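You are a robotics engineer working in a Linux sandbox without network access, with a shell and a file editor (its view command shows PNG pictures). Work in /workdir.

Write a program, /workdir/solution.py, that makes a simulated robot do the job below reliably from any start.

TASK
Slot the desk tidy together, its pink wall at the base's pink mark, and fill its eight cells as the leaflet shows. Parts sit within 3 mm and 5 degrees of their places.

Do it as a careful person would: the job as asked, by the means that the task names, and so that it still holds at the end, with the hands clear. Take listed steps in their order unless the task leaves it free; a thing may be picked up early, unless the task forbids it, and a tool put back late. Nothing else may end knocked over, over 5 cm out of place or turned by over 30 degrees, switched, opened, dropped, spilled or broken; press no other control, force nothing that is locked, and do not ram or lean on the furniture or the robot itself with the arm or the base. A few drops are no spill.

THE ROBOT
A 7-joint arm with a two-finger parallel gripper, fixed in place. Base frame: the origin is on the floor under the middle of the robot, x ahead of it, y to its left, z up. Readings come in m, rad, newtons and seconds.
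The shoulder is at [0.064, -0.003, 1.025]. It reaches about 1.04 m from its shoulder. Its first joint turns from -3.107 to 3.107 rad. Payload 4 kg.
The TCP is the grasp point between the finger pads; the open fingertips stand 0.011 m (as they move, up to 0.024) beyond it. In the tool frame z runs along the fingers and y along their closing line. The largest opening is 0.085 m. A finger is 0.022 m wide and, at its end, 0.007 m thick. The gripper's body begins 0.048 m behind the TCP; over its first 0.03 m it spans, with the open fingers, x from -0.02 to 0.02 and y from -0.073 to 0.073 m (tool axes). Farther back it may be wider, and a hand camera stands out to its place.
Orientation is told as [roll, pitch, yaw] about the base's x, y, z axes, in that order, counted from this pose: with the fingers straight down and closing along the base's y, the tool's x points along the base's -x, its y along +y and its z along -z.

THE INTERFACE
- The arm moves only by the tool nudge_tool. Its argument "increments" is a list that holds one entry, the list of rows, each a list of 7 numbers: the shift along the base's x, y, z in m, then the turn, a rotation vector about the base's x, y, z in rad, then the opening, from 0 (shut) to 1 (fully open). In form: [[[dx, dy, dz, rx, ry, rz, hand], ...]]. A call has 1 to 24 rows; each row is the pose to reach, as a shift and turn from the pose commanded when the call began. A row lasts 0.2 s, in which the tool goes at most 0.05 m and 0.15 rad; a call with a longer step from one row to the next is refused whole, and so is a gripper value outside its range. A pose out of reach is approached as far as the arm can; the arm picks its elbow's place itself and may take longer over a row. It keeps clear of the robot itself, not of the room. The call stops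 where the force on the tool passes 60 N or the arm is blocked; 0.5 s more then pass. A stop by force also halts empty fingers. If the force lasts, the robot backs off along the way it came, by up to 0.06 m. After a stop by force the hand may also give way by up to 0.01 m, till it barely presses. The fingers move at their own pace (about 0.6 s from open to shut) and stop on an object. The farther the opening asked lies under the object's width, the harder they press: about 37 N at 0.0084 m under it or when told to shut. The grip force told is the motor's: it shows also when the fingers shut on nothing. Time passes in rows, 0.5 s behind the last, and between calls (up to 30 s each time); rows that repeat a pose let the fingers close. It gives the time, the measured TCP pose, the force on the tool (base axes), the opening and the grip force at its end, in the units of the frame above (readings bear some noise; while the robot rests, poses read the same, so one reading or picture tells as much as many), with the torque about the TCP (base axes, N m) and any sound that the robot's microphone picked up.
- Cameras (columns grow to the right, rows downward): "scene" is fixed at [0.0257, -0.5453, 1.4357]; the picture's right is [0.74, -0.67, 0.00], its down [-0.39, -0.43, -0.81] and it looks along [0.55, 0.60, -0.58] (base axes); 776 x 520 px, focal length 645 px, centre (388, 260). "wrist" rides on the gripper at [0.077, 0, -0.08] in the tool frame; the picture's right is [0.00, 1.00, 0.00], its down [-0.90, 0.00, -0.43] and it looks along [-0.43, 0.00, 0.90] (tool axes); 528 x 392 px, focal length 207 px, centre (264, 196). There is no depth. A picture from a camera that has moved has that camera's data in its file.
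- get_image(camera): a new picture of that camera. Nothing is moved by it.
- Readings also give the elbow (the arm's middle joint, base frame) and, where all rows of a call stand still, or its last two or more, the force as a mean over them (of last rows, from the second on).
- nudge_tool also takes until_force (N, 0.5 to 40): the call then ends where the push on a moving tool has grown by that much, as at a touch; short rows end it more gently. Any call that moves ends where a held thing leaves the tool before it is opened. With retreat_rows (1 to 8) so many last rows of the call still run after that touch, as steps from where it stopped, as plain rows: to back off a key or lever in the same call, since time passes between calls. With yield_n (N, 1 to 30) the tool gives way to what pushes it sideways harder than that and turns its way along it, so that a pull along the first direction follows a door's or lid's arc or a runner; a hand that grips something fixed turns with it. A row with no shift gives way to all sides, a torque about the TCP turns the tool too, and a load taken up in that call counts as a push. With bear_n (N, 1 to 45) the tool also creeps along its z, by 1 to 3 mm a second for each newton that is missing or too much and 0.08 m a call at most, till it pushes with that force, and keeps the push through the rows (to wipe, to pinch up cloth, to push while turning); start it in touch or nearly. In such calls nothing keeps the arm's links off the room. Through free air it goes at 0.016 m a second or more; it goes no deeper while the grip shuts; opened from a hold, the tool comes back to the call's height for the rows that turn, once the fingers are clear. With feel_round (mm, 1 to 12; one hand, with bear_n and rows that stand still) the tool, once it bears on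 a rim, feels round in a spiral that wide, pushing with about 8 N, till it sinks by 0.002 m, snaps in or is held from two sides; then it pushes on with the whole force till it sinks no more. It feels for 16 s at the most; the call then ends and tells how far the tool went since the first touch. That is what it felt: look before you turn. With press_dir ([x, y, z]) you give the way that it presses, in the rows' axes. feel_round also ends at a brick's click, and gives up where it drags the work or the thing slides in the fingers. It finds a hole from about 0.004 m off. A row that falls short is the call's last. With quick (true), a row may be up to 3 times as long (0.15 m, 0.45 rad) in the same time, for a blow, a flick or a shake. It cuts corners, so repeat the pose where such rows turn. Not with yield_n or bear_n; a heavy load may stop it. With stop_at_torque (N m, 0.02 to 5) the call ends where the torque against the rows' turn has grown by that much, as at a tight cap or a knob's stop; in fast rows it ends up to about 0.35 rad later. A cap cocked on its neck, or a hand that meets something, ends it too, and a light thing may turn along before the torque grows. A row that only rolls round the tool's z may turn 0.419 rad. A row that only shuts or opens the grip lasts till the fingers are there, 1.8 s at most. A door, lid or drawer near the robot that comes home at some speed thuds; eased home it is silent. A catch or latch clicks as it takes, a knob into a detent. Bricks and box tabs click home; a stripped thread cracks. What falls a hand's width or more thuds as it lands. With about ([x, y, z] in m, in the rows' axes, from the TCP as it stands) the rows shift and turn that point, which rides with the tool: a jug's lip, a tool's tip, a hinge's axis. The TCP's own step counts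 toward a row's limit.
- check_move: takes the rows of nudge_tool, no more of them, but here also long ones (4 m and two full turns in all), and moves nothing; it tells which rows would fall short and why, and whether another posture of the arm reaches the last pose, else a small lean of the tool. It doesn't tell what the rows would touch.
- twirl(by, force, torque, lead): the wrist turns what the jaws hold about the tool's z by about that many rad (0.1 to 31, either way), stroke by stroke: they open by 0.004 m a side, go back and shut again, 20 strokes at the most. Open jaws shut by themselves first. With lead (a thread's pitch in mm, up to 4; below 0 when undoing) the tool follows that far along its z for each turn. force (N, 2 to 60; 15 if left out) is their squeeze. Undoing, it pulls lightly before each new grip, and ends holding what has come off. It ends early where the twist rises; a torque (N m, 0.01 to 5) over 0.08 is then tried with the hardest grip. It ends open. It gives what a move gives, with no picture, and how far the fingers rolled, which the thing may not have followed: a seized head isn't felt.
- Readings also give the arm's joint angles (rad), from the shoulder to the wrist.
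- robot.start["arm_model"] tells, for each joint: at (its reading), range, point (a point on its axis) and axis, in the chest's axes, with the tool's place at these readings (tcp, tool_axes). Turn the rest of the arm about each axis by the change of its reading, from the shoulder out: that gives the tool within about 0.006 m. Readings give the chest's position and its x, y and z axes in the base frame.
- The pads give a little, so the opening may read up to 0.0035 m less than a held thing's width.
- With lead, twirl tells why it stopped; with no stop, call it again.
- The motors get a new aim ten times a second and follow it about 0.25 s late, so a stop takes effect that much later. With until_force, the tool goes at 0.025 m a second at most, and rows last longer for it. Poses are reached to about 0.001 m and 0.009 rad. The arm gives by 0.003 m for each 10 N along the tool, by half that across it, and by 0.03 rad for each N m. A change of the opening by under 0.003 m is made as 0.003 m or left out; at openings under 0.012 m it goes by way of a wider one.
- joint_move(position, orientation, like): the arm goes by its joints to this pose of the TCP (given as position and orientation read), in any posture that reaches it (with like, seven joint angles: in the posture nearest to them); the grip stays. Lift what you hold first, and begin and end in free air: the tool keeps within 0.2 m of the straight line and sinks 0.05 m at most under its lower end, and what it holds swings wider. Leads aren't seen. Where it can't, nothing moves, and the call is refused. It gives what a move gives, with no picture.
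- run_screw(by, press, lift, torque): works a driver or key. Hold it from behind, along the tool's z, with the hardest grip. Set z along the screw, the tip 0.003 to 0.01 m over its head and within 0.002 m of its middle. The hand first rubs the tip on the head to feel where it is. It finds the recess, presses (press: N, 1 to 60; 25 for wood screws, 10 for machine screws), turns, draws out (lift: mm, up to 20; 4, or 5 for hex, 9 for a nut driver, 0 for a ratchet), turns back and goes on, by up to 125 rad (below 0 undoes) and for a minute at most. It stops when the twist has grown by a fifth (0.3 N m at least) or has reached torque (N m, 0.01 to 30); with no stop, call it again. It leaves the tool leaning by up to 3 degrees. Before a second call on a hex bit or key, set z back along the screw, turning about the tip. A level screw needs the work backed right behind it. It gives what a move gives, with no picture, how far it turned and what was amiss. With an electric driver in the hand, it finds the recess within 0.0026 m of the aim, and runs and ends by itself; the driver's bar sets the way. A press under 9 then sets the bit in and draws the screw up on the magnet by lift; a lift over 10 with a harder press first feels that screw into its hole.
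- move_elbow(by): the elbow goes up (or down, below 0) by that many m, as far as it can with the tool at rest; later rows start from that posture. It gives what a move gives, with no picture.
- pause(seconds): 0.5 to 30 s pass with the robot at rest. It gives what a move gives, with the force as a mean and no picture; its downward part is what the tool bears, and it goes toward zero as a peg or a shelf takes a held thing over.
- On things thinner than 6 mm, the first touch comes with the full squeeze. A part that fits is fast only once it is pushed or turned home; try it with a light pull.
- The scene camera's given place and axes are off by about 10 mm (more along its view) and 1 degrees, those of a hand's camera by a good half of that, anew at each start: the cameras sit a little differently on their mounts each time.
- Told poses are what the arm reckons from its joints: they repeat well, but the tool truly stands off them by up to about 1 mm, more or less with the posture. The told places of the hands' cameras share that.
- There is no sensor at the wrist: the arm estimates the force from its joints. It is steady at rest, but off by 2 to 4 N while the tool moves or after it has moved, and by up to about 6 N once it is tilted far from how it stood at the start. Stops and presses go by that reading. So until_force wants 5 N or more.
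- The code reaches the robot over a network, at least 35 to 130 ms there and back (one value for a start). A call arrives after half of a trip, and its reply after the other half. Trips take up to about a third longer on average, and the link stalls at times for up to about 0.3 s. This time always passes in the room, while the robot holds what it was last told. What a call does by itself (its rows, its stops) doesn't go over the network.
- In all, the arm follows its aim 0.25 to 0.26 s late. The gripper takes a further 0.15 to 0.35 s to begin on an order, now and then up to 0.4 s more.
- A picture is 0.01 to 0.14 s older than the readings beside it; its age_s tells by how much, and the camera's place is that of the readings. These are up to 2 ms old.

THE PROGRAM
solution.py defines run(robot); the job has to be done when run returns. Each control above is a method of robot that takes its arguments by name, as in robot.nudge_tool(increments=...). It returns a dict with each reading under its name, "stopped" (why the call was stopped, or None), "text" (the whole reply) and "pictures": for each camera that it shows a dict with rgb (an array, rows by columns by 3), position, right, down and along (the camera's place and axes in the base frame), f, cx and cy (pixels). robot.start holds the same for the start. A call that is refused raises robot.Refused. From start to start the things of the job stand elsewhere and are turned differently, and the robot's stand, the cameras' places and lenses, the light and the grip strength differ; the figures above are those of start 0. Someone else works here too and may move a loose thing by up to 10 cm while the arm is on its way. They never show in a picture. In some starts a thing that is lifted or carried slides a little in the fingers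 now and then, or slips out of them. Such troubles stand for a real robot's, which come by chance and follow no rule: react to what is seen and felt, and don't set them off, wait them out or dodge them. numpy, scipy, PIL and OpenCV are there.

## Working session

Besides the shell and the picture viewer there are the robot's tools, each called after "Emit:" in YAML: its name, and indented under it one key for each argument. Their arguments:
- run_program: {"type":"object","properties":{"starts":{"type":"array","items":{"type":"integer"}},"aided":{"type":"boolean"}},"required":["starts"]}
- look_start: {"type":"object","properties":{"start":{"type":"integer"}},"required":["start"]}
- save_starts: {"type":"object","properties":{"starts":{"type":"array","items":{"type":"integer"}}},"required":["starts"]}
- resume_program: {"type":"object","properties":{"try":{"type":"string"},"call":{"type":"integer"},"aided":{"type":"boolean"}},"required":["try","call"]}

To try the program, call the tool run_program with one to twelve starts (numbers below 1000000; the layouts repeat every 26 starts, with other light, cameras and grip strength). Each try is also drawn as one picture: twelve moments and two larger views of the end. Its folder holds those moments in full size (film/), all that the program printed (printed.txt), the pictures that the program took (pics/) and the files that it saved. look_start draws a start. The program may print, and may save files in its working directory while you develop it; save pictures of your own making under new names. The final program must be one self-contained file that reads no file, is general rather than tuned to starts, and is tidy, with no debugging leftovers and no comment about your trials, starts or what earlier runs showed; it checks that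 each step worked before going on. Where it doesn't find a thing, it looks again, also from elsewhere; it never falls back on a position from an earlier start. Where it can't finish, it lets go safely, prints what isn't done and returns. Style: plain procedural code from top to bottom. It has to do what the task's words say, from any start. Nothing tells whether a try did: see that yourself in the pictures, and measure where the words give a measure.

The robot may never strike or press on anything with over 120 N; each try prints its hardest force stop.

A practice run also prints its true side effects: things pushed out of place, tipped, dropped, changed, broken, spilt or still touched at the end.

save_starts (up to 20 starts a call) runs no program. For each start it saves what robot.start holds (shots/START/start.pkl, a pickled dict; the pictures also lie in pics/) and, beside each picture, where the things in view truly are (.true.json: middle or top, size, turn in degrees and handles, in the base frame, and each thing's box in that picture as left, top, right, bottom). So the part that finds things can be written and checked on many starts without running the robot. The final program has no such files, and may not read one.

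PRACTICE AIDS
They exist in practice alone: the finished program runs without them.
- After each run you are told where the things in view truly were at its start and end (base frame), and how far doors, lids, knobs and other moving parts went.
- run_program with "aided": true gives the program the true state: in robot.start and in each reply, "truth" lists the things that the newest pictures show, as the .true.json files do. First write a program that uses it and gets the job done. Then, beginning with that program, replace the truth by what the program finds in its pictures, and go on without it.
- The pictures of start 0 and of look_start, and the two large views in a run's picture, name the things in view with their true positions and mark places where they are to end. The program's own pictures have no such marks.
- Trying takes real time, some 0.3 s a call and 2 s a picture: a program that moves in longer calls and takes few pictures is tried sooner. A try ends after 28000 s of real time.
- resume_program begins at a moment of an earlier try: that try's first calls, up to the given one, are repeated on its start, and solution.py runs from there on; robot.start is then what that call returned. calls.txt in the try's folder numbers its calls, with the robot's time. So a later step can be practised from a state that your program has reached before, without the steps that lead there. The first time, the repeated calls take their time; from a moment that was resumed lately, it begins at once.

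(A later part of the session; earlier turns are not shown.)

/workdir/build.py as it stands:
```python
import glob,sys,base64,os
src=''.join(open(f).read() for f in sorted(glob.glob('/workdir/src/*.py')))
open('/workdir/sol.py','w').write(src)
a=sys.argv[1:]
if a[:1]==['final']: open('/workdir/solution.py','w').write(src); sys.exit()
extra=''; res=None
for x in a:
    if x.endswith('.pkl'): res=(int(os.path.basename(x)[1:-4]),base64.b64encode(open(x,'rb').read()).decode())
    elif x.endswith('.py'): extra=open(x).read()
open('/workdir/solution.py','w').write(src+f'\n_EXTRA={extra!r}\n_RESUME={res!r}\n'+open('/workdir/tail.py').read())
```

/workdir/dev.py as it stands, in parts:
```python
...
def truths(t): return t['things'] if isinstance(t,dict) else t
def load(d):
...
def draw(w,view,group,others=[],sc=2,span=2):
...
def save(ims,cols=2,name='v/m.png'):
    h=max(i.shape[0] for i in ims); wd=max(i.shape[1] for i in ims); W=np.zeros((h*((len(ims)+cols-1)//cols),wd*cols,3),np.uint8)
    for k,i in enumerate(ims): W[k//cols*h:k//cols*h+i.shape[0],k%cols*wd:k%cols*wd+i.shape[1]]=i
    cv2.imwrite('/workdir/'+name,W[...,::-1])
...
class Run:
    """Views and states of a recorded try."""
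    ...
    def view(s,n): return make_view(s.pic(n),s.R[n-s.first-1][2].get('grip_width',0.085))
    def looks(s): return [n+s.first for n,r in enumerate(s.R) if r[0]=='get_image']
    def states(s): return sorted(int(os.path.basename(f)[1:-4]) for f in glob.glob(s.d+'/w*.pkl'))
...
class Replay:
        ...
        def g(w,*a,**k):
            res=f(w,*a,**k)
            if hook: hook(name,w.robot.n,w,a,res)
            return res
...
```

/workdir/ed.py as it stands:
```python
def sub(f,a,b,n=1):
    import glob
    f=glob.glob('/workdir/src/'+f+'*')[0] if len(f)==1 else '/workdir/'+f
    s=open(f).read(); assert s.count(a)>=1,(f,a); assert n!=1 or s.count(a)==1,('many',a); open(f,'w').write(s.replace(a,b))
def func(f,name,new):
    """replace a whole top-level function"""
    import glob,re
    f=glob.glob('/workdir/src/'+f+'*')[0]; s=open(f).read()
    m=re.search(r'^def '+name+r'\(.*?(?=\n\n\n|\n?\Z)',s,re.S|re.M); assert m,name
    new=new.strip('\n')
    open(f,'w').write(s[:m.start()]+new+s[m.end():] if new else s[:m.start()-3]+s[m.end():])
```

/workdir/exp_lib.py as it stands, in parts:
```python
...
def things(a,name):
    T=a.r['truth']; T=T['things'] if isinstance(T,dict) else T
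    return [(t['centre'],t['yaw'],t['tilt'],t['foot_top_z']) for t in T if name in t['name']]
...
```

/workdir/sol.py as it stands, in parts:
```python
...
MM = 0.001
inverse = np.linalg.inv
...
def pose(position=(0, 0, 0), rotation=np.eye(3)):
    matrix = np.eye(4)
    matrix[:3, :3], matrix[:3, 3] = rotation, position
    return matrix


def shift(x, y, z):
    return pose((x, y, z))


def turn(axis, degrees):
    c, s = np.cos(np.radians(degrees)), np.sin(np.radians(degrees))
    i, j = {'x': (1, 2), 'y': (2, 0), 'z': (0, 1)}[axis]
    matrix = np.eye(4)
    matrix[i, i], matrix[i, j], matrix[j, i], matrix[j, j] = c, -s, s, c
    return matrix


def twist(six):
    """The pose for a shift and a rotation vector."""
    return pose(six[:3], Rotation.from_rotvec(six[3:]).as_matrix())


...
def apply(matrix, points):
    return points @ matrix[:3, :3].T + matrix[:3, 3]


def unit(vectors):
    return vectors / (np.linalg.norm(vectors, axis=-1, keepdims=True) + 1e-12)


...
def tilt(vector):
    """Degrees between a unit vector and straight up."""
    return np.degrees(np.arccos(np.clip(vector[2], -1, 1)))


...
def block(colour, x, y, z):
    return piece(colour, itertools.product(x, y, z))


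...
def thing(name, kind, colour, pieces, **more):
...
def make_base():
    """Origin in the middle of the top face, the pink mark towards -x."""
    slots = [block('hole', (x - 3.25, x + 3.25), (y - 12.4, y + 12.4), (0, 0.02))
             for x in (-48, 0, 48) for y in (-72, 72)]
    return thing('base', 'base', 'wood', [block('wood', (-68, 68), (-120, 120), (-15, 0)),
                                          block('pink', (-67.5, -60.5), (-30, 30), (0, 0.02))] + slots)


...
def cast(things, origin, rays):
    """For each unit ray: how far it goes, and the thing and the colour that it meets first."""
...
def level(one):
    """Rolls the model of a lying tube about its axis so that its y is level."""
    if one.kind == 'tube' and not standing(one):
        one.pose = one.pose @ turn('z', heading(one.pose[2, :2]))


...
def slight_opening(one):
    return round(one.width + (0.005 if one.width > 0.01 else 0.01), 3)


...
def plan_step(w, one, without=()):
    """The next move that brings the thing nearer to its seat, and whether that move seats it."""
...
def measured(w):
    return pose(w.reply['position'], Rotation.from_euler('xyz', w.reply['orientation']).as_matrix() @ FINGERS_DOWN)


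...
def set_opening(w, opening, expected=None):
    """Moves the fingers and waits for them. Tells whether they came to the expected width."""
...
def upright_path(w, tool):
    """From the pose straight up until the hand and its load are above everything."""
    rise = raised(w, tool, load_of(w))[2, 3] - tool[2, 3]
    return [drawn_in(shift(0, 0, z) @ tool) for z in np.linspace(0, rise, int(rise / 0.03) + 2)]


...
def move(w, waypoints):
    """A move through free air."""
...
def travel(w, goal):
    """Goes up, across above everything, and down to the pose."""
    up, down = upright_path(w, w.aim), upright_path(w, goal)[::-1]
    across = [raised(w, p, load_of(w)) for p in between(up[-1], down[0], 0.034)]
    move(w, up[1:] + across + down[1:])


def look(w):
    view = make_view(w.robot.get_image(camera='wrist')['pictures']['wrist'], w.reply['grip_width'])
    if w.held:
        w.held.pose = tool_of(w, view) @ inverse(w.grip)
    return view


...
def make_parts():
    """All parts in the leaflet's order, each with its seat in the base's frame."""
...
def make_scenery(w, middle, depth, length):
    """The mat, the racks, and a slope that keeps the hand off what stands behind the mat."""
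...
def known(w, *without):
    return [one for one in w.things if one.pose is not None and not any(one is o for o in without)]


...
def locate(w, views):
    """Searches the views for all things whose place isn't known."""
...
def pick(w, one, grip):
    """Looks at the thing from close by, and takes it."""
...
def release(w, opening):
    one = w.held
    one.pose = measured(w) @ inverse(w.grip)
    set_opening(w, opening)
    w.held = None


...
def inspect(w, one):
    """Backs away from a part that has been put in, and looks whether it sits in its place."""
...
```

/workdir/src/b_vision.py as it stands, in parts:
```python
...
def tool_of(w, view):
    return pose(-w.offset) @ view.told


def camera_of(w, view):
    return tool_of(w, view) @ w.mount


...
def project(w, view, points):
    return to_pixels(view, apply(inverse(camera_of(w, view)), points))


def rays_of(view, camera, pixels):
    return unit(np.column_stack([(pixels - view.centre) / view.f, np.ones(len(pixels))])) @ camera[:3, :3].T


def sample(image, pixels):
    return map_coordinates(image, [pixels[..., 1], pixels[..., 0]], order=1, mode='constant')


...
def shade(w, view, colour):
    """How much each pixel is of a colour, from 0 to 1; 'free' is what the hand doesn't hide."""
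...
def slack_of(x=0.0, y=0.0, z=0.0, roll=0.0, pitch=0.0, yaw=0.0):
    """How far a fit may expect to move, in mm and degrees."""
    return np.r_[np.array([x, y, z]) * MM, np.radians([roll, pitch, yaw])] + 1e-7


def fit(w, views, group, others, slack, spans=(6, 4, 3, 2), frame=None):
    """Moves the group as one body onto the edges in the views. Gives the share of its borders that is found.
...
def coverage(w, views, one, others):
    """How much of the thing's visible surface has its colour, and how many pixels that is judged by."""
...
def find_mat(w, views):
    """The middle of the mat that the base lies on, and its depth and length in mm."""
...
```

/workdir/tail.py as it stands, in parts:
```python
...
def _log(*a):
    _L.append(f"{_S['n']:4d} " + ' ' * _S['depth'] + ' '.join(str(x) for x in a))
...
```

```bash
cd /workdir; python - <<'E'
from ed import *
func('e','refit_held','''
def best_fit(w, view, one, starts, slack, frame=None):
    """Fits the thing from each of some poses, and gives the best (rating, pose)."""
    others, tried = known(w, one), []
    for one.pose in starts:
        share = fit(w, [view], [one], others, slack, (10, 6, 4, 3, 2), frame)
        tried.append((share * coverage(w, [view], one, others)[0], one.pose))
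    return max(tried, key=lambda t: t[0])


def refit_held(w, view):
    """Finds how the thing sits in the fingers. It is taken to have slid only if that fits the picture better."""
    one, tool = w.held, tool_of(w, view)
    slides = [shift(x * MM, 0, z * MM) @ turn('y', pivot) for x, z, pivot in (
        (0, 0, 0), (8, 0, 0), (-8, 0, 0), (0, 9, 0), (0, 4, 9), (0, 4, -9), (8, 9, 0), (-8, 9, 0))]
    rating, one.pose = best_fit(w, view, one, [tool @ inverse(w.grip)], slack_of(0.5, 0.3, 0.5, 0.3, 0.3, 0.5), tool)
    kept = one.pose
    slid = best_fit(w, view, one, [tool @ s @ inverse(w.grip) for s in slides], slack_of(3, 0.3, 3, 0.3, 4, 0.6), tool)
    rating, one.pose = slid if slid[0] > 1.15 * rating else (rating, kept)
    w.grip = inverse(one.pose) @ tool
    return rating
''')
E
cat > q3.py <<'E'
from dev import *
import collections,copy
S=pickle.load(open('snaps.pkl','rb')); R={}; rng=np.random.default_rng(0); T=collections.defaultdict(list); t0=time.time()
for i,(d,name,k,nm,w,res) in enumerate(S):
    if name!='refit_held': continue
    r=R.setdefault(d,None) or Run(d); R[d]=r; v=r.view(k); g=w.grip; one=w.held
    for j in range(2):
        p=rng.uniform([-10,0,-12],[10,12,12]); s=shift(p[0]*MM,0,p[1]*MM)@turn('y',p[2])
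        w.grip=g@s; rt=refit_held(w,v)
        e=np.linalg.norm(apply(inverse(w.grip),one.corners)-apply(inverse(g),one.corners),axis=1).max()*1000
        T[nm if 'cross' not in nm else 'cross'].append((e,rt))
for k in sorted(T):
    a=np.array(T[k]); print(k,len(a),'err',np.round(np.percentile(a[:,0],[50,80,100]),1),'rating',np.round(np.percentile(a[:,1],[0,50]),2),[(round(float(x),1),round(float(y),2)) for x,y in a if x>2.5][:8])
print(time.time()-t0)
E
python q3.py
```

```text
black box 12 err [2.1 3.  9.6] rating [0.47 0.61] [(3.0, 0.61), (4.1, 0.57), (2.9, 0.65), (9.6, 0.47)]
blue box 12 err [0.5 1.  1.6] rating [0.72 0.76] []
cross 60 err [ 5.7 13.5 19.2] rating [0.43 0.55] [(6.5, 0.51), (6.0, 0.55), (3.9, 0.56), (5.2, 0.49), (7.0, 0.5), (3.0, 0.56), (7.6, 0.44), (4.9, 0.58)]
green bottle 16 err [0.6 1.6 6.4] rating [0.31 0.55] [(5.2, 0.46), (6.4, 0.49)]
orange box 12 err [1.6 2.5 3.7] rating [0.6  0.65] [(3.7, 0.63), (2.6, 0.67), (2.7, 0.61)]
pink wall 12 err [ 6.2  8.4 18.8] rating [0.53 0.76] [(3.5, 0.78), (6.2, 0.71), (6.9, 0.53), (18.8, 0.79), (4.1, 0.78), (7.3, 0.8), (3.4, 0.83), (8.6, 0.73)]
purple tube 12 err [ 0.5  0.8 18.9] rating [0.41 0.65] [(18.9, 0.41)]
red pot 12 err [ 1.3  7.5 20.1] rating [0.29 0.39] [(6.9, 0.57), (16.2, 0.6), (20.1, 0.56), (7.7, 0.29)]
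teal stick 12 err [1.3 3.6 4.4] rating [0.49 0.56] [(4.1, 0.61), (3.9, 0.55), (2.7, 0.53), (4.4, 0.49)]
teal wall 16 err [ 7.3 10.5 32. ] rating [0.58 0.7 ] [(10.5, 0.62), (32.0, 0.64), (11.7, 0.58), (2.8, 0.64), (9.4, 0.64), (9.2, 0.77), (10.4, 0.78), (5.0, 0.71)]
yellow pot 12 err [ 6.7 13.6 17. ] rating [0.3  0.49] [(6.6, 0.52), (6.8, 0.53), (17.0, 0.42), (12.6, 0.52), (14.8, 0.58), (8.2, 0.39), (13.9, 0.6)]
yellow wall 16 err [ 2.5  7.  14.6] rating [0.62 0.75] [(5.7, 0.77), (7.0, 0.79), (13.4, 0.73), (3.4, 0.74), (12.1, 0.63), (14.6, 0.68), (2.6, 0.69), (3.9, 0.79)]
64.62291598320007
```

```bash
cd /workdir; cat > q1.py <<'E'
from dev import *
S=pickle.load(open('snaps.pkl','rb')); ims=[]
for d,name,k,nm,w,res in S:
    if name=='refit_held' and ((d.endswith('t11') and k in (35,71,89)) or (d.endswith('t20') and k in (53,121,137))):
        ims.append(draw(w,Run(d).view(k),[w.held],known(w,w.held),sc=2)[:,280:780])
save(ims,3)
E
python q1.py
```

```text
(no output)
```

View /workdir/v/m.png

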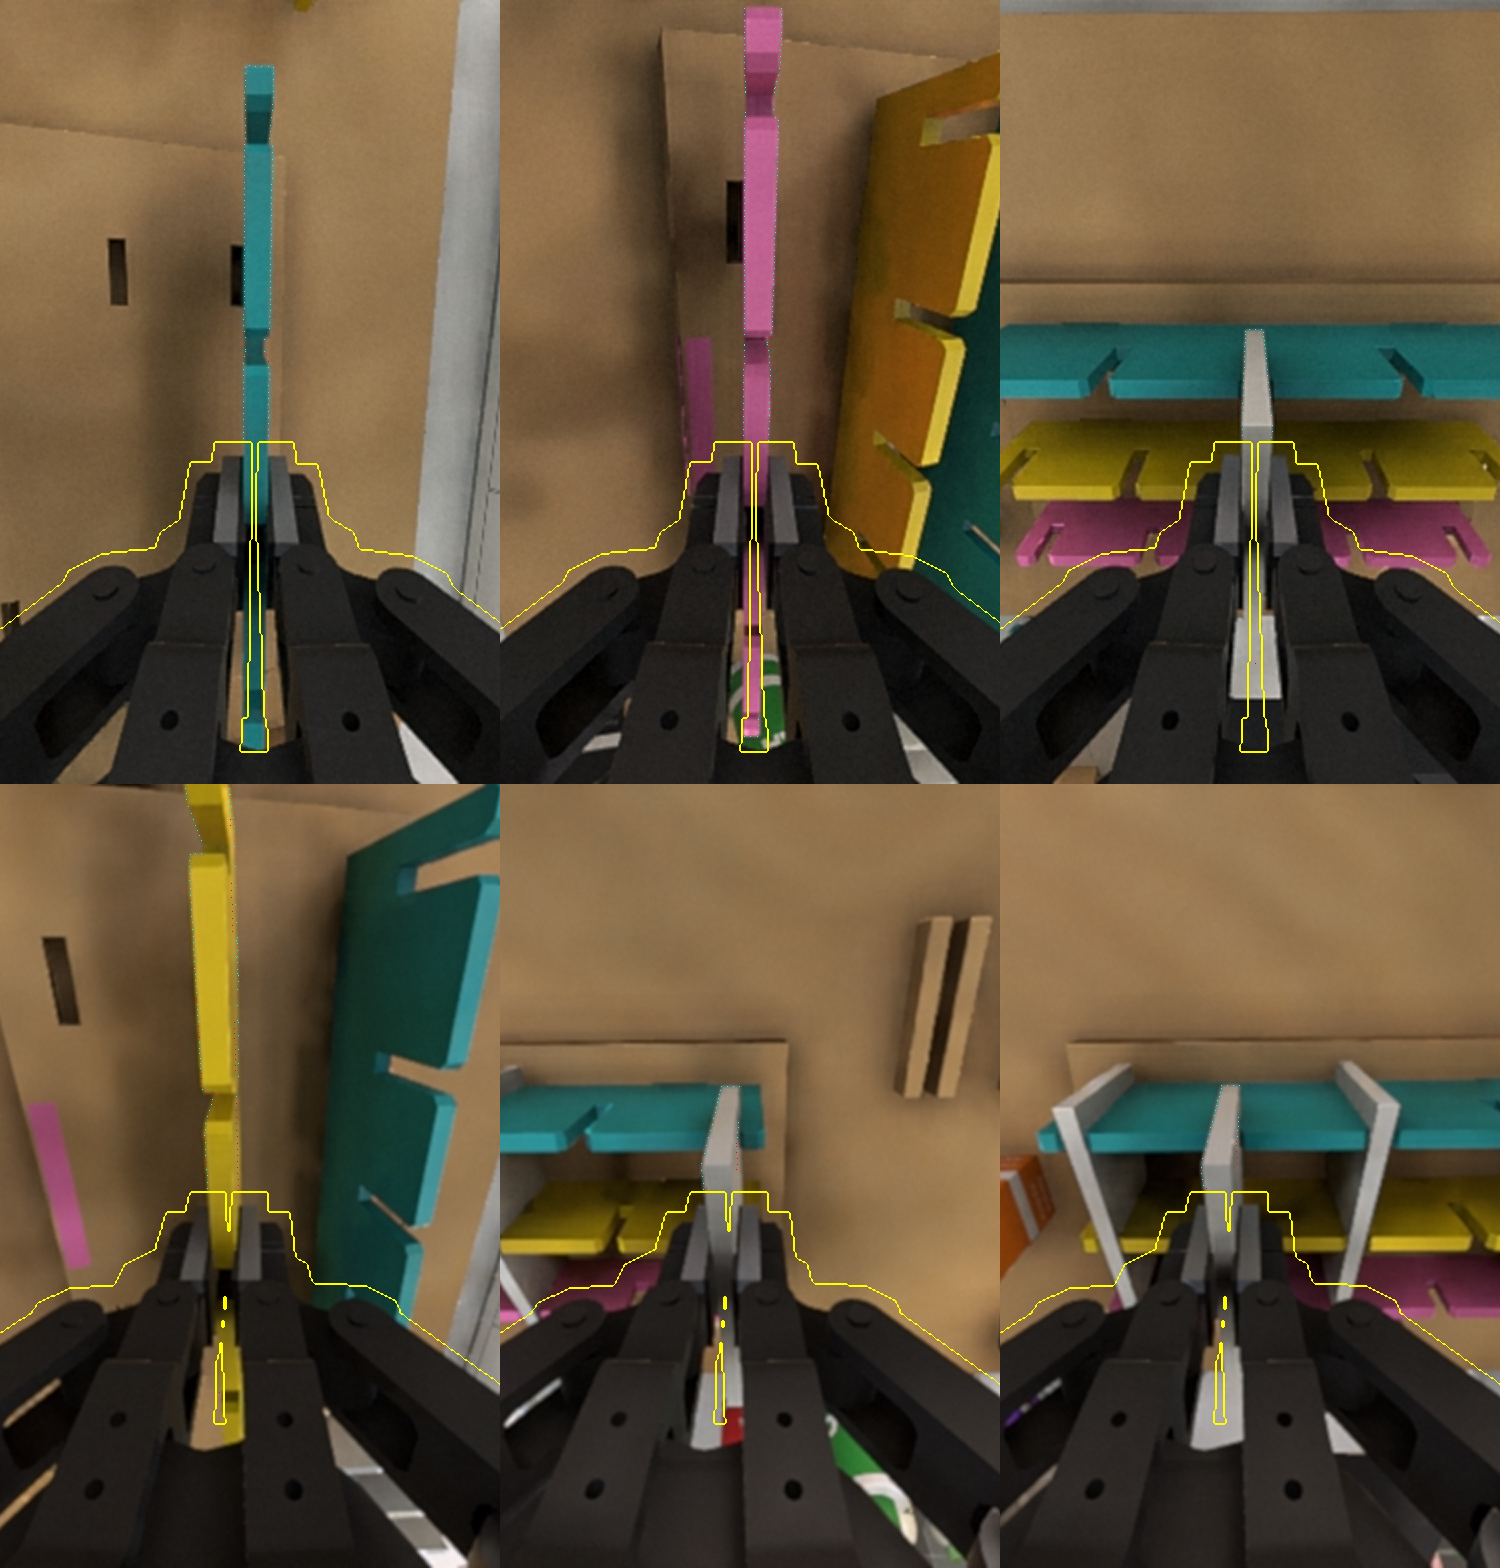

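```bash
cd /workdir; python - <<'E'
from dev import *
ims=[]
for k in range(26):
    p=pickle.load(open(f'shots/{k}/start.pkl','rb'))['pictures']['scene']
    print(k,np.round(p['position'],2),np.round(p['along'],2),round(p['f']),end=' | ' if k%2==0 else '\n')
E
ls runs/016_start11/film | head -20
```

```text
0 [ 0.03 -0.55  1.44] [ 0.55  0.6  -0.58] 645 | 1 [0.37 0.8  1.41] [ 0.22 -0.76 -0.61] 631
2 [0.33 0.84 1.46] [ 0.16 -0.73 -0.66] 631 | 3 [0.24 0.77 1.63] [ 0.26 -0.55 -0.79] 628
4 [0.27 0.74 1.61] [ 0.16 -0.55 -0.82] 543 | 5 [ 0.33 -0.59  1.68] [ 0.14  0.51 -0.85] 488
6 [0.01 0.83 1.42] [ 0.51 -0.64 -0.58] 714 | 7 [ 0.1  -0.35  1.7 ] [ 0.45  0.42 -0.79] 669
8 [-0.17  0.93  1.67] [ 0.55 -0.55 -0.63] 714 | 9 [0.23 0.77 1.57] [ 0.28 -0.55 -0.79] 507
10 [ 0.18 -0.65  1.39] [ 0.41  0.73 -0.55] 687 | 11 [-0.23  1.19  2.02] [ 0.44 -0.6  -0.67] 714
12 [ 0.31 -0.64  1.5 ] [ 0.19  0.67 -0.72] 517 | 13 [-0.09 -0.76  2.19] [ 0.38  0.49 -0.78] 714
14 [0.09 0.99 1.69] [ 0.3  -0.71 -0.64] 714 | 15 [0.14 0.6  1.65] [ 0.42 -0.4  -0.82] 626
16 [ 0.29 -0.64  1.46] [ 0.19  0.74 -0.64] 589 | 17 [0.27 0.75 1.6 ] [ 0.27 -0.55 -0.79] 589
18 [-0.06 -0.99  1.57] [ 0.41  0.76 -0.51] 714 | 19 [0.36 0.83 1.4 ] [ 0.15 -0.76 -0.63] 579
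20 [ 0.22 -0.64  1.67] [ 0.19  0.54 -0.82] 549 | 21 [-0.05 -0.5   1.4 ] [ 0.63  0.54 -0.56] 714
22 [-0.06  0.56  1.55] [ 0.54 -0.48 -0.69] 701 | 23 [0.32 0.73 1.55] [ 0.24 -0.62 -0.74] 607
24 [0.44 0.96 1.38] [ 0.07 -0.81 -0.58] 635 | 25 [0.01 0.61 1.56] [ 0.5  -0.5  -0.71] 669
00_0s.png
01_27s.png
02_75s.png
03_98s.png
04_125s.png
05_157s.png
06_185s.png
07_234s.png
08_295s.png
09_373s.png
10_442s.png
11_520s.png
```

View /workdir/runs/016_start11/film.png

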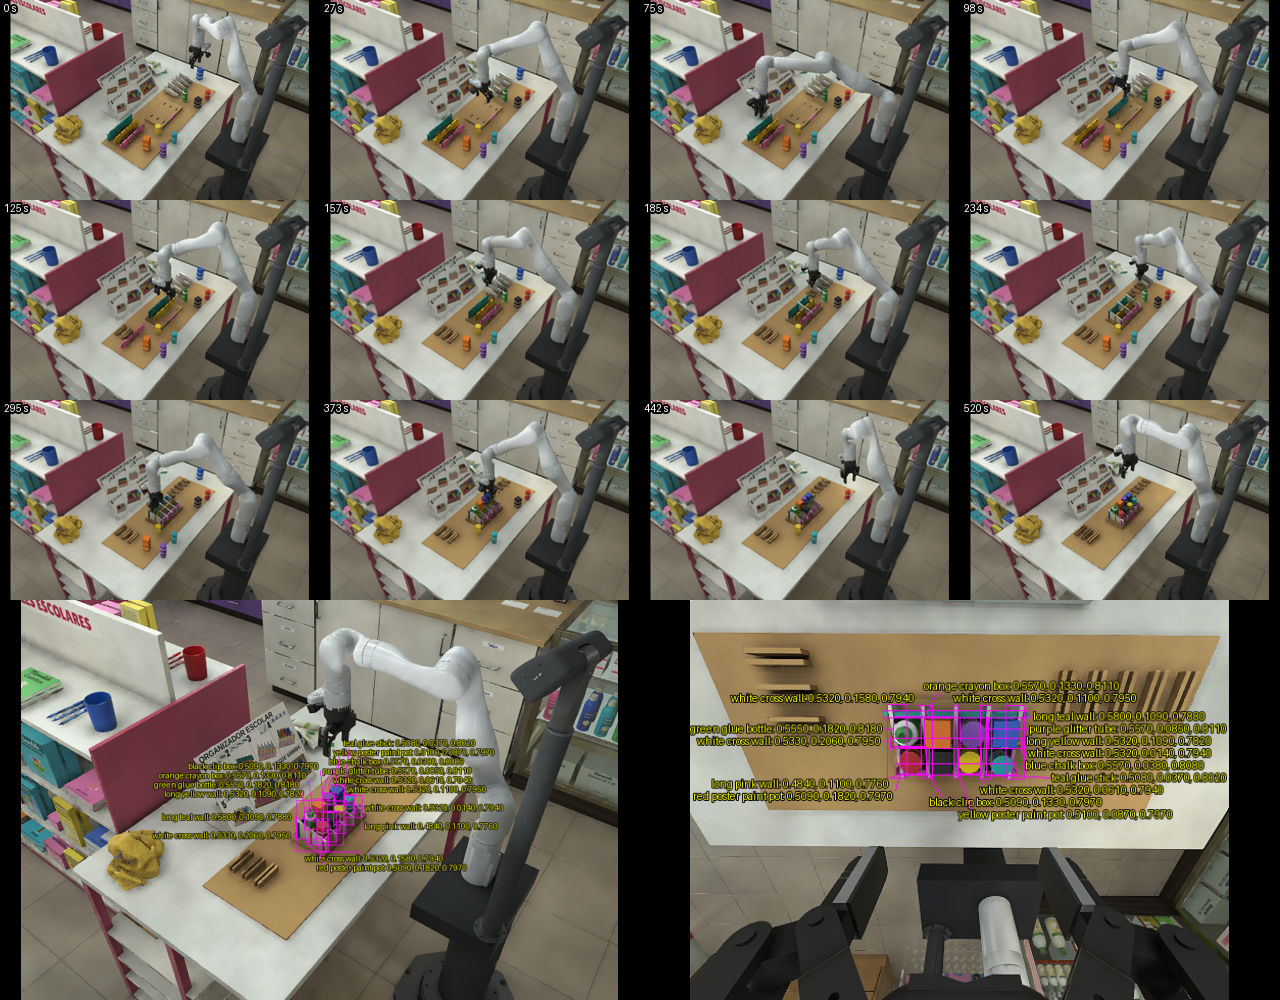

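```bash
cd /workdir; awk '$1>=207 && $1<=218' runs/016_start20/log.txt | cut -c1-150; awk '$1>=191 && $1<=201' runs/016_start11/log.txt | cut -c1-150; cat > x_slip.py <<'E'
def _rel(w):
    one=w.held; T=[t for t in _S['truth'] if (('cross' in t['name']) if one.kind == 'cross' else one.colour in t['name'].split()[:2] and ('wall' in t['name']) == (one.kind == 'long'))]
    if not T: return None
    t=min(T,key=lambda t:np.linalg.norm(np.array(t['centre'])-w.reply['position']))
    return (apply(inverse(measured(w)),np.array(t['centre']))-apply(inverse(w.grip),one.middle))*1000,t['tilt'],t['yaw']
def work(w):
    # picks every wall, carries it about, and puts it back
    for rounds in range(1):
      for one in w.things[1:9]:
        try:
            way,_=plan_step(w,one); one.pose,grip,goal=way; home=one.pose
            pick(w,one,grip); at=w.aim
            move(w,upright_path(w,w.aim)[1:]); look(w); _log('REL',one.name,_rel(w))
            travel(w,shift(0,0,0.08)@goal@grip); look(w); _log('REL',one.name,_rel(w))
            {'long': slot_long_wall, 'cross': slot_cross_wall}[one.kind](w,inverse(w.base.pose)@goal); release(w,slight_opening(one)); inspect(w,one)
        except Setback as e:
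            set_opening(w,0.085); travel(w,shift(0,0,0.2)@home@grip); look(w); _log('TRUTH',[t for t in _S['truth'] if 'wall' in t['name']]); return
E
```

```text
 207  tidy 0.65 [ 0.1  0.1 -0.  -0.2]
 207  misfit purple tube 0.9 0.6 err[ 0.7 -1.5  0.3] tilt 0.6/0 yaw -54.6/-154.0
 207 == ADVANCE blue box t 343.2 cpu 37
 207  pick blue box at [ 404.5 -464.9  739.3] grip [ 0.   0.  95.2] lean 0 spin -78
 209   loose blue box 0.59 [-7.9  0.7 -0.4  0.8  5.4  0.6] err[-1.5  3.4 -1.4] tilt 4.5/0 yaw -77.6/-167.0
 211   loose blue box 0.45 [-0.9  0.1 -0.4  0.1  0.4  0.5] err[-1.5  3.9 -1.8] tilt 5.0/0 yaw -77.1/-167.0
 212   drive True touch 9 miss [0.7 0.3 0.1] [-0.3  0.1  0.1] F [1.  0.4 0.7] w 0.056
 213   grip 0.036 25.1
 215  held 0.83 [ 6.8  0.   0.6  0.  -4.7 -0. ] err[ 0.2  0.7 -2. ] tilt 4.9/5 yaw -89.7/-180.0
 215  tidy 0.6 [ 0.3  0.5 -0.   0.3]
 217  held 0.79 [ 0.5  0.  -0.2  0.  -0.6  0. ] err[-0.1  1.  -1.9] tilt 0.7/0 yaw -89.6/-180.0
 217  tidy 0.65 [-0.1 -0.1 -0.  -0.1]
 191  tidy 0.72 [ 0.1 -0.1 -0.  -0. ]
 191  misfit orange box 0.2 0.4 err[-0.1  0.1 -0.4] tilt 0.1/0 yaw 89.4/0.0
 191 == ADVANCE purple tube t 324.0 cpu 37
 191  pick purple tube at [343.6 387.8 739.1] grip [ 0.   0.  91.2] lean 0 spin 55
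 193   loose purple tube 0.41 [-0.3 -0.2 -0.3 -0.   0.  -0. ] err[ 0.6 -0.6 -1.2] tilt 0.0/0 yaw 55.3/180.0
 195   loose purple tube 0.47 [-0.3  0.2 -0.4 -0.   0.  -0.1] err[ 0.3 -0.7 -1.6] tilt 0.1/0 yaw 55.1/180.0
 196   drive True touch 9 miss [ 0.1 -0.4 -0.1] [0.1 0.1 0. ] F [ 1.1 -0.9  0.6] w 0.0564
 197   grip 0.0357 21.4
 199  held 0.68 [ 2.7 -0.6 -4.8 -0.3 -1.2 -0. ] err[-0.3  0.  -0.6] tilt 1.2/2 yaw 79.6/-156.0
 199  tidy 0.74 [-0.1  0.  -0.   0.1]
 201  held 0.69 [-0.1 -0.5 -0.3 -0.2 -0.1 -0. ] err[-0.5  0.3 -0.3] tilt 0.2/1 yaw 80.0/-156.0
 201  tidy 0.74 [ 0.   0.2 -0.  -0.1]
```

```bash
cd /workdir; python - <<'E'
from ed import *
func('b','coverage','''
def coverage(w, views, one, others):
    """How much of the thing's visible surface has its colour, and how many pixels that is judged by.

    A long wall looks much the same all along, so its colour counts against it where it shows beyond its ends.
    """
    region = one
    if one.kind == 'long':
        region = thing('', '', one.colour, [block(one.colour, (-150, 150), (-3, 3), (0, one.top / MM))])
        region.pose = one.pose
    total = count = 0.0
    for view in views:
        pixels, camera = project(w, view, apply(one.pose, region.corners)), camera_of(w, view)
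        low, high = np.maximum(pixels.min(0), 0), np.minimum(pixels.max(0), view.rgb.shape[1::-1])
        if (high - low).min() < 1:
            continue
        step = max(1.5, np.sqrt(np.prod(high - low) / 2500))
        pixels = np.stack(np.meshgrid(*(np.arange(a, b, step) for a, b in zip(low, high))), -1).reshape(-1, 2)
        pixels = pixels[sample(shade(w, view, 'free'), pixels) > 0.99]
        pixels = pixels[cast([region], camera[:3, 3], rays_of(view, camera, pixels))[2] == one.colour]
        _, names, colours = cast([one] + others, camera[:3, 3], rays_of(view, camera, pixels))
        seen = sample(shade(w, view, one.colour), pixels) * step ** 2
        total += seen[names == one.name].sum()
        count += (names == one.name).sum() * step ** 2 + seen[colours != one.colour].sum()
    return total / (count + 1), count
''')
func('b','settle','''
def best_fit(w, views, one, others, starts, slack, spans, frame=None):
    """Fits the thing from each of some poses and leaves it at the best. Gives its rating."""
    tried = []
    for one.pose in starts:
        share = fit(w, views, [one], others, slack, spans, frame)
        tried.append((share * coverage(w, views, one, others)[0], one.pose))
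    rating, one.pose = max(tried, key=lambda t: t[0])
    return rating


def squared(one):
    """The nearest pose in which the thing stands upright or lies level."""
    up = one.pose[2, :3]
    wanted = np.eye(3)[np.abs(up).argmax()] * np.sign(up[np.abs(up).argmax()])
    if one.kind == 'tube' and abs(up[2]) < 0.7:
        wanted = unit(up * (1, 1, 0))
    return one.pose @ pose(one.middle) @ twist(np.r_[0, 0, 0, np.cross(wanted, up)]) @ pose(-one.middle)


def settle(w, views, one, others, spans=(8, 5, 3, 2)):
    """Fits a thing that rests on the table and rates the result. It is taken to lean only if that fits better."""
    if one.kind in ('long', 'cross'):
        slack = slack_of(6, 6, 1, 0.5, 0.5, 5)
        if best_fit(w, views, one, others, [one.pose], slack, spans) < 0.05:
            return 0.0
        starts = [one.pose @ shift(x * MM, 0, 0) for x in (0, -12, 12, -24, 24)]
        return best_fit(w, views, one, others, starts, slack, spans[1:])
    given = one.pose
    rating = best_fit(w, views, one, others, [squared(one)], slack_of(8, 8, 3, 0.2, 0.2, 12), spans)
    level_pose = one.pose
    if rating > 0.05:
        leaning = best_fit(w, views, one, others, [given, level_pose], slack_of(5, 5, 3, 6, 6, 5), spans[1:])
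        rating, one.pose = (leaning, one.pose) if leaning > 1.2 * rating else (rating, level_pose)
    return rating
''')
func('e','best_fit','')
func('e','refit_held','''
def refit_held(w, view):
    """Finds how the thing sits in the fingers. It is taken to have slid only if that fits the picture better."""
    one, tool, others, spans = w.held, tool_of(w, view), known(w, w.held), (10, 6, 4, 3, 2)
    starts = [tool @ shift(x * MM, 0, z * MM) @ turn('y', pivot) @ inverse(w.grip)
              for x, z, pivot in ((0, 0, 0), (6, 0, 0), (-6, 0, 0), (0, 8, 0), (0, 4, 7), (0, 4, -7))]
    rating = best_fit(w, [view], one, others, starts[:1], slack_of(0.5, 0.3, 0.5, 0.3, 0.3, 0.5), spans, tool)
    unslid = one.pose
    slid = best_fit(w, [view], one, others, starts, slack_of(3, 0.3, 3, 0.3, 4, 0.6), spans, tool)
    rating, one.pose = (slid, one.pose) if slid > 1.15 * rating else (rating, unslid)
    w.grip = inverse(one.pose) @ tool
    return rating
''')
func('e','refit_loose','''
def refit_loose(w, views, one):
    """Finds exactly where a thing rests whose place is roughly known. Gives a rating by the last view."""
    settle(w, views, one, known(w, one), (10, 6, 4, 3, 2))
    return best_fit(w, views[-1:], one, known(w, one), [one.pose], slack_of(0.3, 0.3, 0.3, 0.1, 0.1, 0.3), (2,))
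''')
E
cat > q4.py <<'E'
from dev import *
def surveys():
    C=pickle.load(open('cal.pkl','rb'))
    for d in sorted(glob.glob('runs/011_*')):
        _,V,T=load(d); w,P=C[d]; w.table=0.74; w.mat=0.746; w.base=make_base(); w.base.pose=P; w.base.placed=True; w.things=[w.base]+make_parts()
        U=[V[0]]+V[6:11]; w.scenery=make_scenery(w,*find_mat(w,U)); yield d,w,U,list(T.values())
    for d in sorted(sum([glob.glob('runs/'+a+'*') for a in sys.argv[1:]],[])):
        r=Run(d); w=r.w(r.states()[0]); L=r.looks()
        for o in w.things[1:]: o.pose=None
        T=[t for x in r.R[:r.states()[0]] for t in truths(x[2].get('truth',[]))]
        yield d,w,[r.view(n) for n in [L[0]]+L[6:12]],T
def truth_of(one,T):
    c=apply(one.pose,one.middle)
    T=[t for t in T if (('cross' in t['name']) if one.kind == 'cross' else one.colour in t['name'].split()[:2] and ('wall' in t['name']) == (one.kind == 'long'))]
    return min(T,key=lambda t:np.linalg.norm(c-t['centre'])) if T else None
if __name__=='__main__':
  old=sol.search
  for d,w,U,T in surveys():
    RES={}
    def s(w,v,one,*a): r=old(w,v,one,*a); RES[one.kind,one.colour]=list(r); return r
    sol.search=s; t0=time.time(); locate(w,U); line=[]
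    for o in w.things[1:]:
        if o.pose is None: line.append(o.name+' NONE'); continue
        t=truth_of(o,T); e=np.abs(apply(o.pose,o.middle)-t['centre']).max()*1000 if t else -1
        R=RES[o.kind,o.colour]; mine=[f for f,p in R if p is o.pose][0]
        same=[q for q in w.things[1:] if (q.kind,q.colour)==(o.kind,o.colour) and q.pose is not None]
        false=max([f for f,p in R if (o.kind!='cross' or np.linalg.norm(p[:3,3]-o.pose[:3,3])<0.02) and (np.linalg.norm(apply(p,o.middle)-apply(o.pose,o.middle))>0.006 or p[:3,2]@o.pose[:3,2]<0.9 or (o.kind=='cross' and p[:3,0]@o.pose[:3,0]<0))],default=0)
        dt=abs(tilt(o.pose[:3,2])-t['tilt']) if t else 0
        if e>2.5 or mine<0.3 or false>0.8*mine or dt>2: line.append(f"{o.name} {mine:.2f}/{false:.2f} e{e:.1f} t{tilt(o.pose[:3,2]):.0f}/{t and t['tilt']}")
    print(d[-8:],round(time.time()-t0),' | '.join(line),flush=True)
E
python q4.py 016
```

```text
start104 15 black box 0.45/0.12 e1.9 t2/0
start105 16 cross wall 4 0.46/0.41 e0.8 t0/0
start108 20 cross wall 5 0.29/0.18 e1.1 t0/0 | yellow pot 0.24/0.07 e2.1 t90/89
start109 19 yellow pot 0.27/0.05 e0.9 t0/0
start112 18 cross wall 5 0.29/0.14 e0.5 t0/0 | black box 0.57/0.13 e1.0 t9/11
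start114 18 black box 0.37/0.05 e1.9 t9/13
start116 18 cross wall 5 0.32/0.31 e607.4 t0/0
start117 19 cross wall 5 0.31/0.30 e87.1 t0/0
_start11 22 cross wall 5 0.36/0.31 e1.2 t0/0 | red pot 0.39/0.08 e2.5 t4/0
6_start2 20 cross wall 5 0.33/0.30 e1.7 t0/0 | red pot 0.33/0.05 e1.9 t2/0
_start20 21 black box 0.25/0.06 e2.8 t0/0 | red pot 0.26/0.06 e1.7 t0/0
6_start3 20 cross wall 5 0.41/0.34 e0.7 t0/0
```

```bash
cd /workdir; python - <<'E'
from ed import *
sub('b','''    level_pose = one.pose
    if rating > 0.05:
''','''    level_pose, mat = one.pose, w.scenery[0]
    beyond = (np.abs(apply(one.pose, one.corners) - mat.pose[:3, 3]) - mat.corners.max(0))[:, :2].max(1)
    if rating > 0.05 and (beyond.min() < 0 < beyond.max() or rating < 0.2):
''')
E
python build.py x_slip.py
```

```text
(no output)
```

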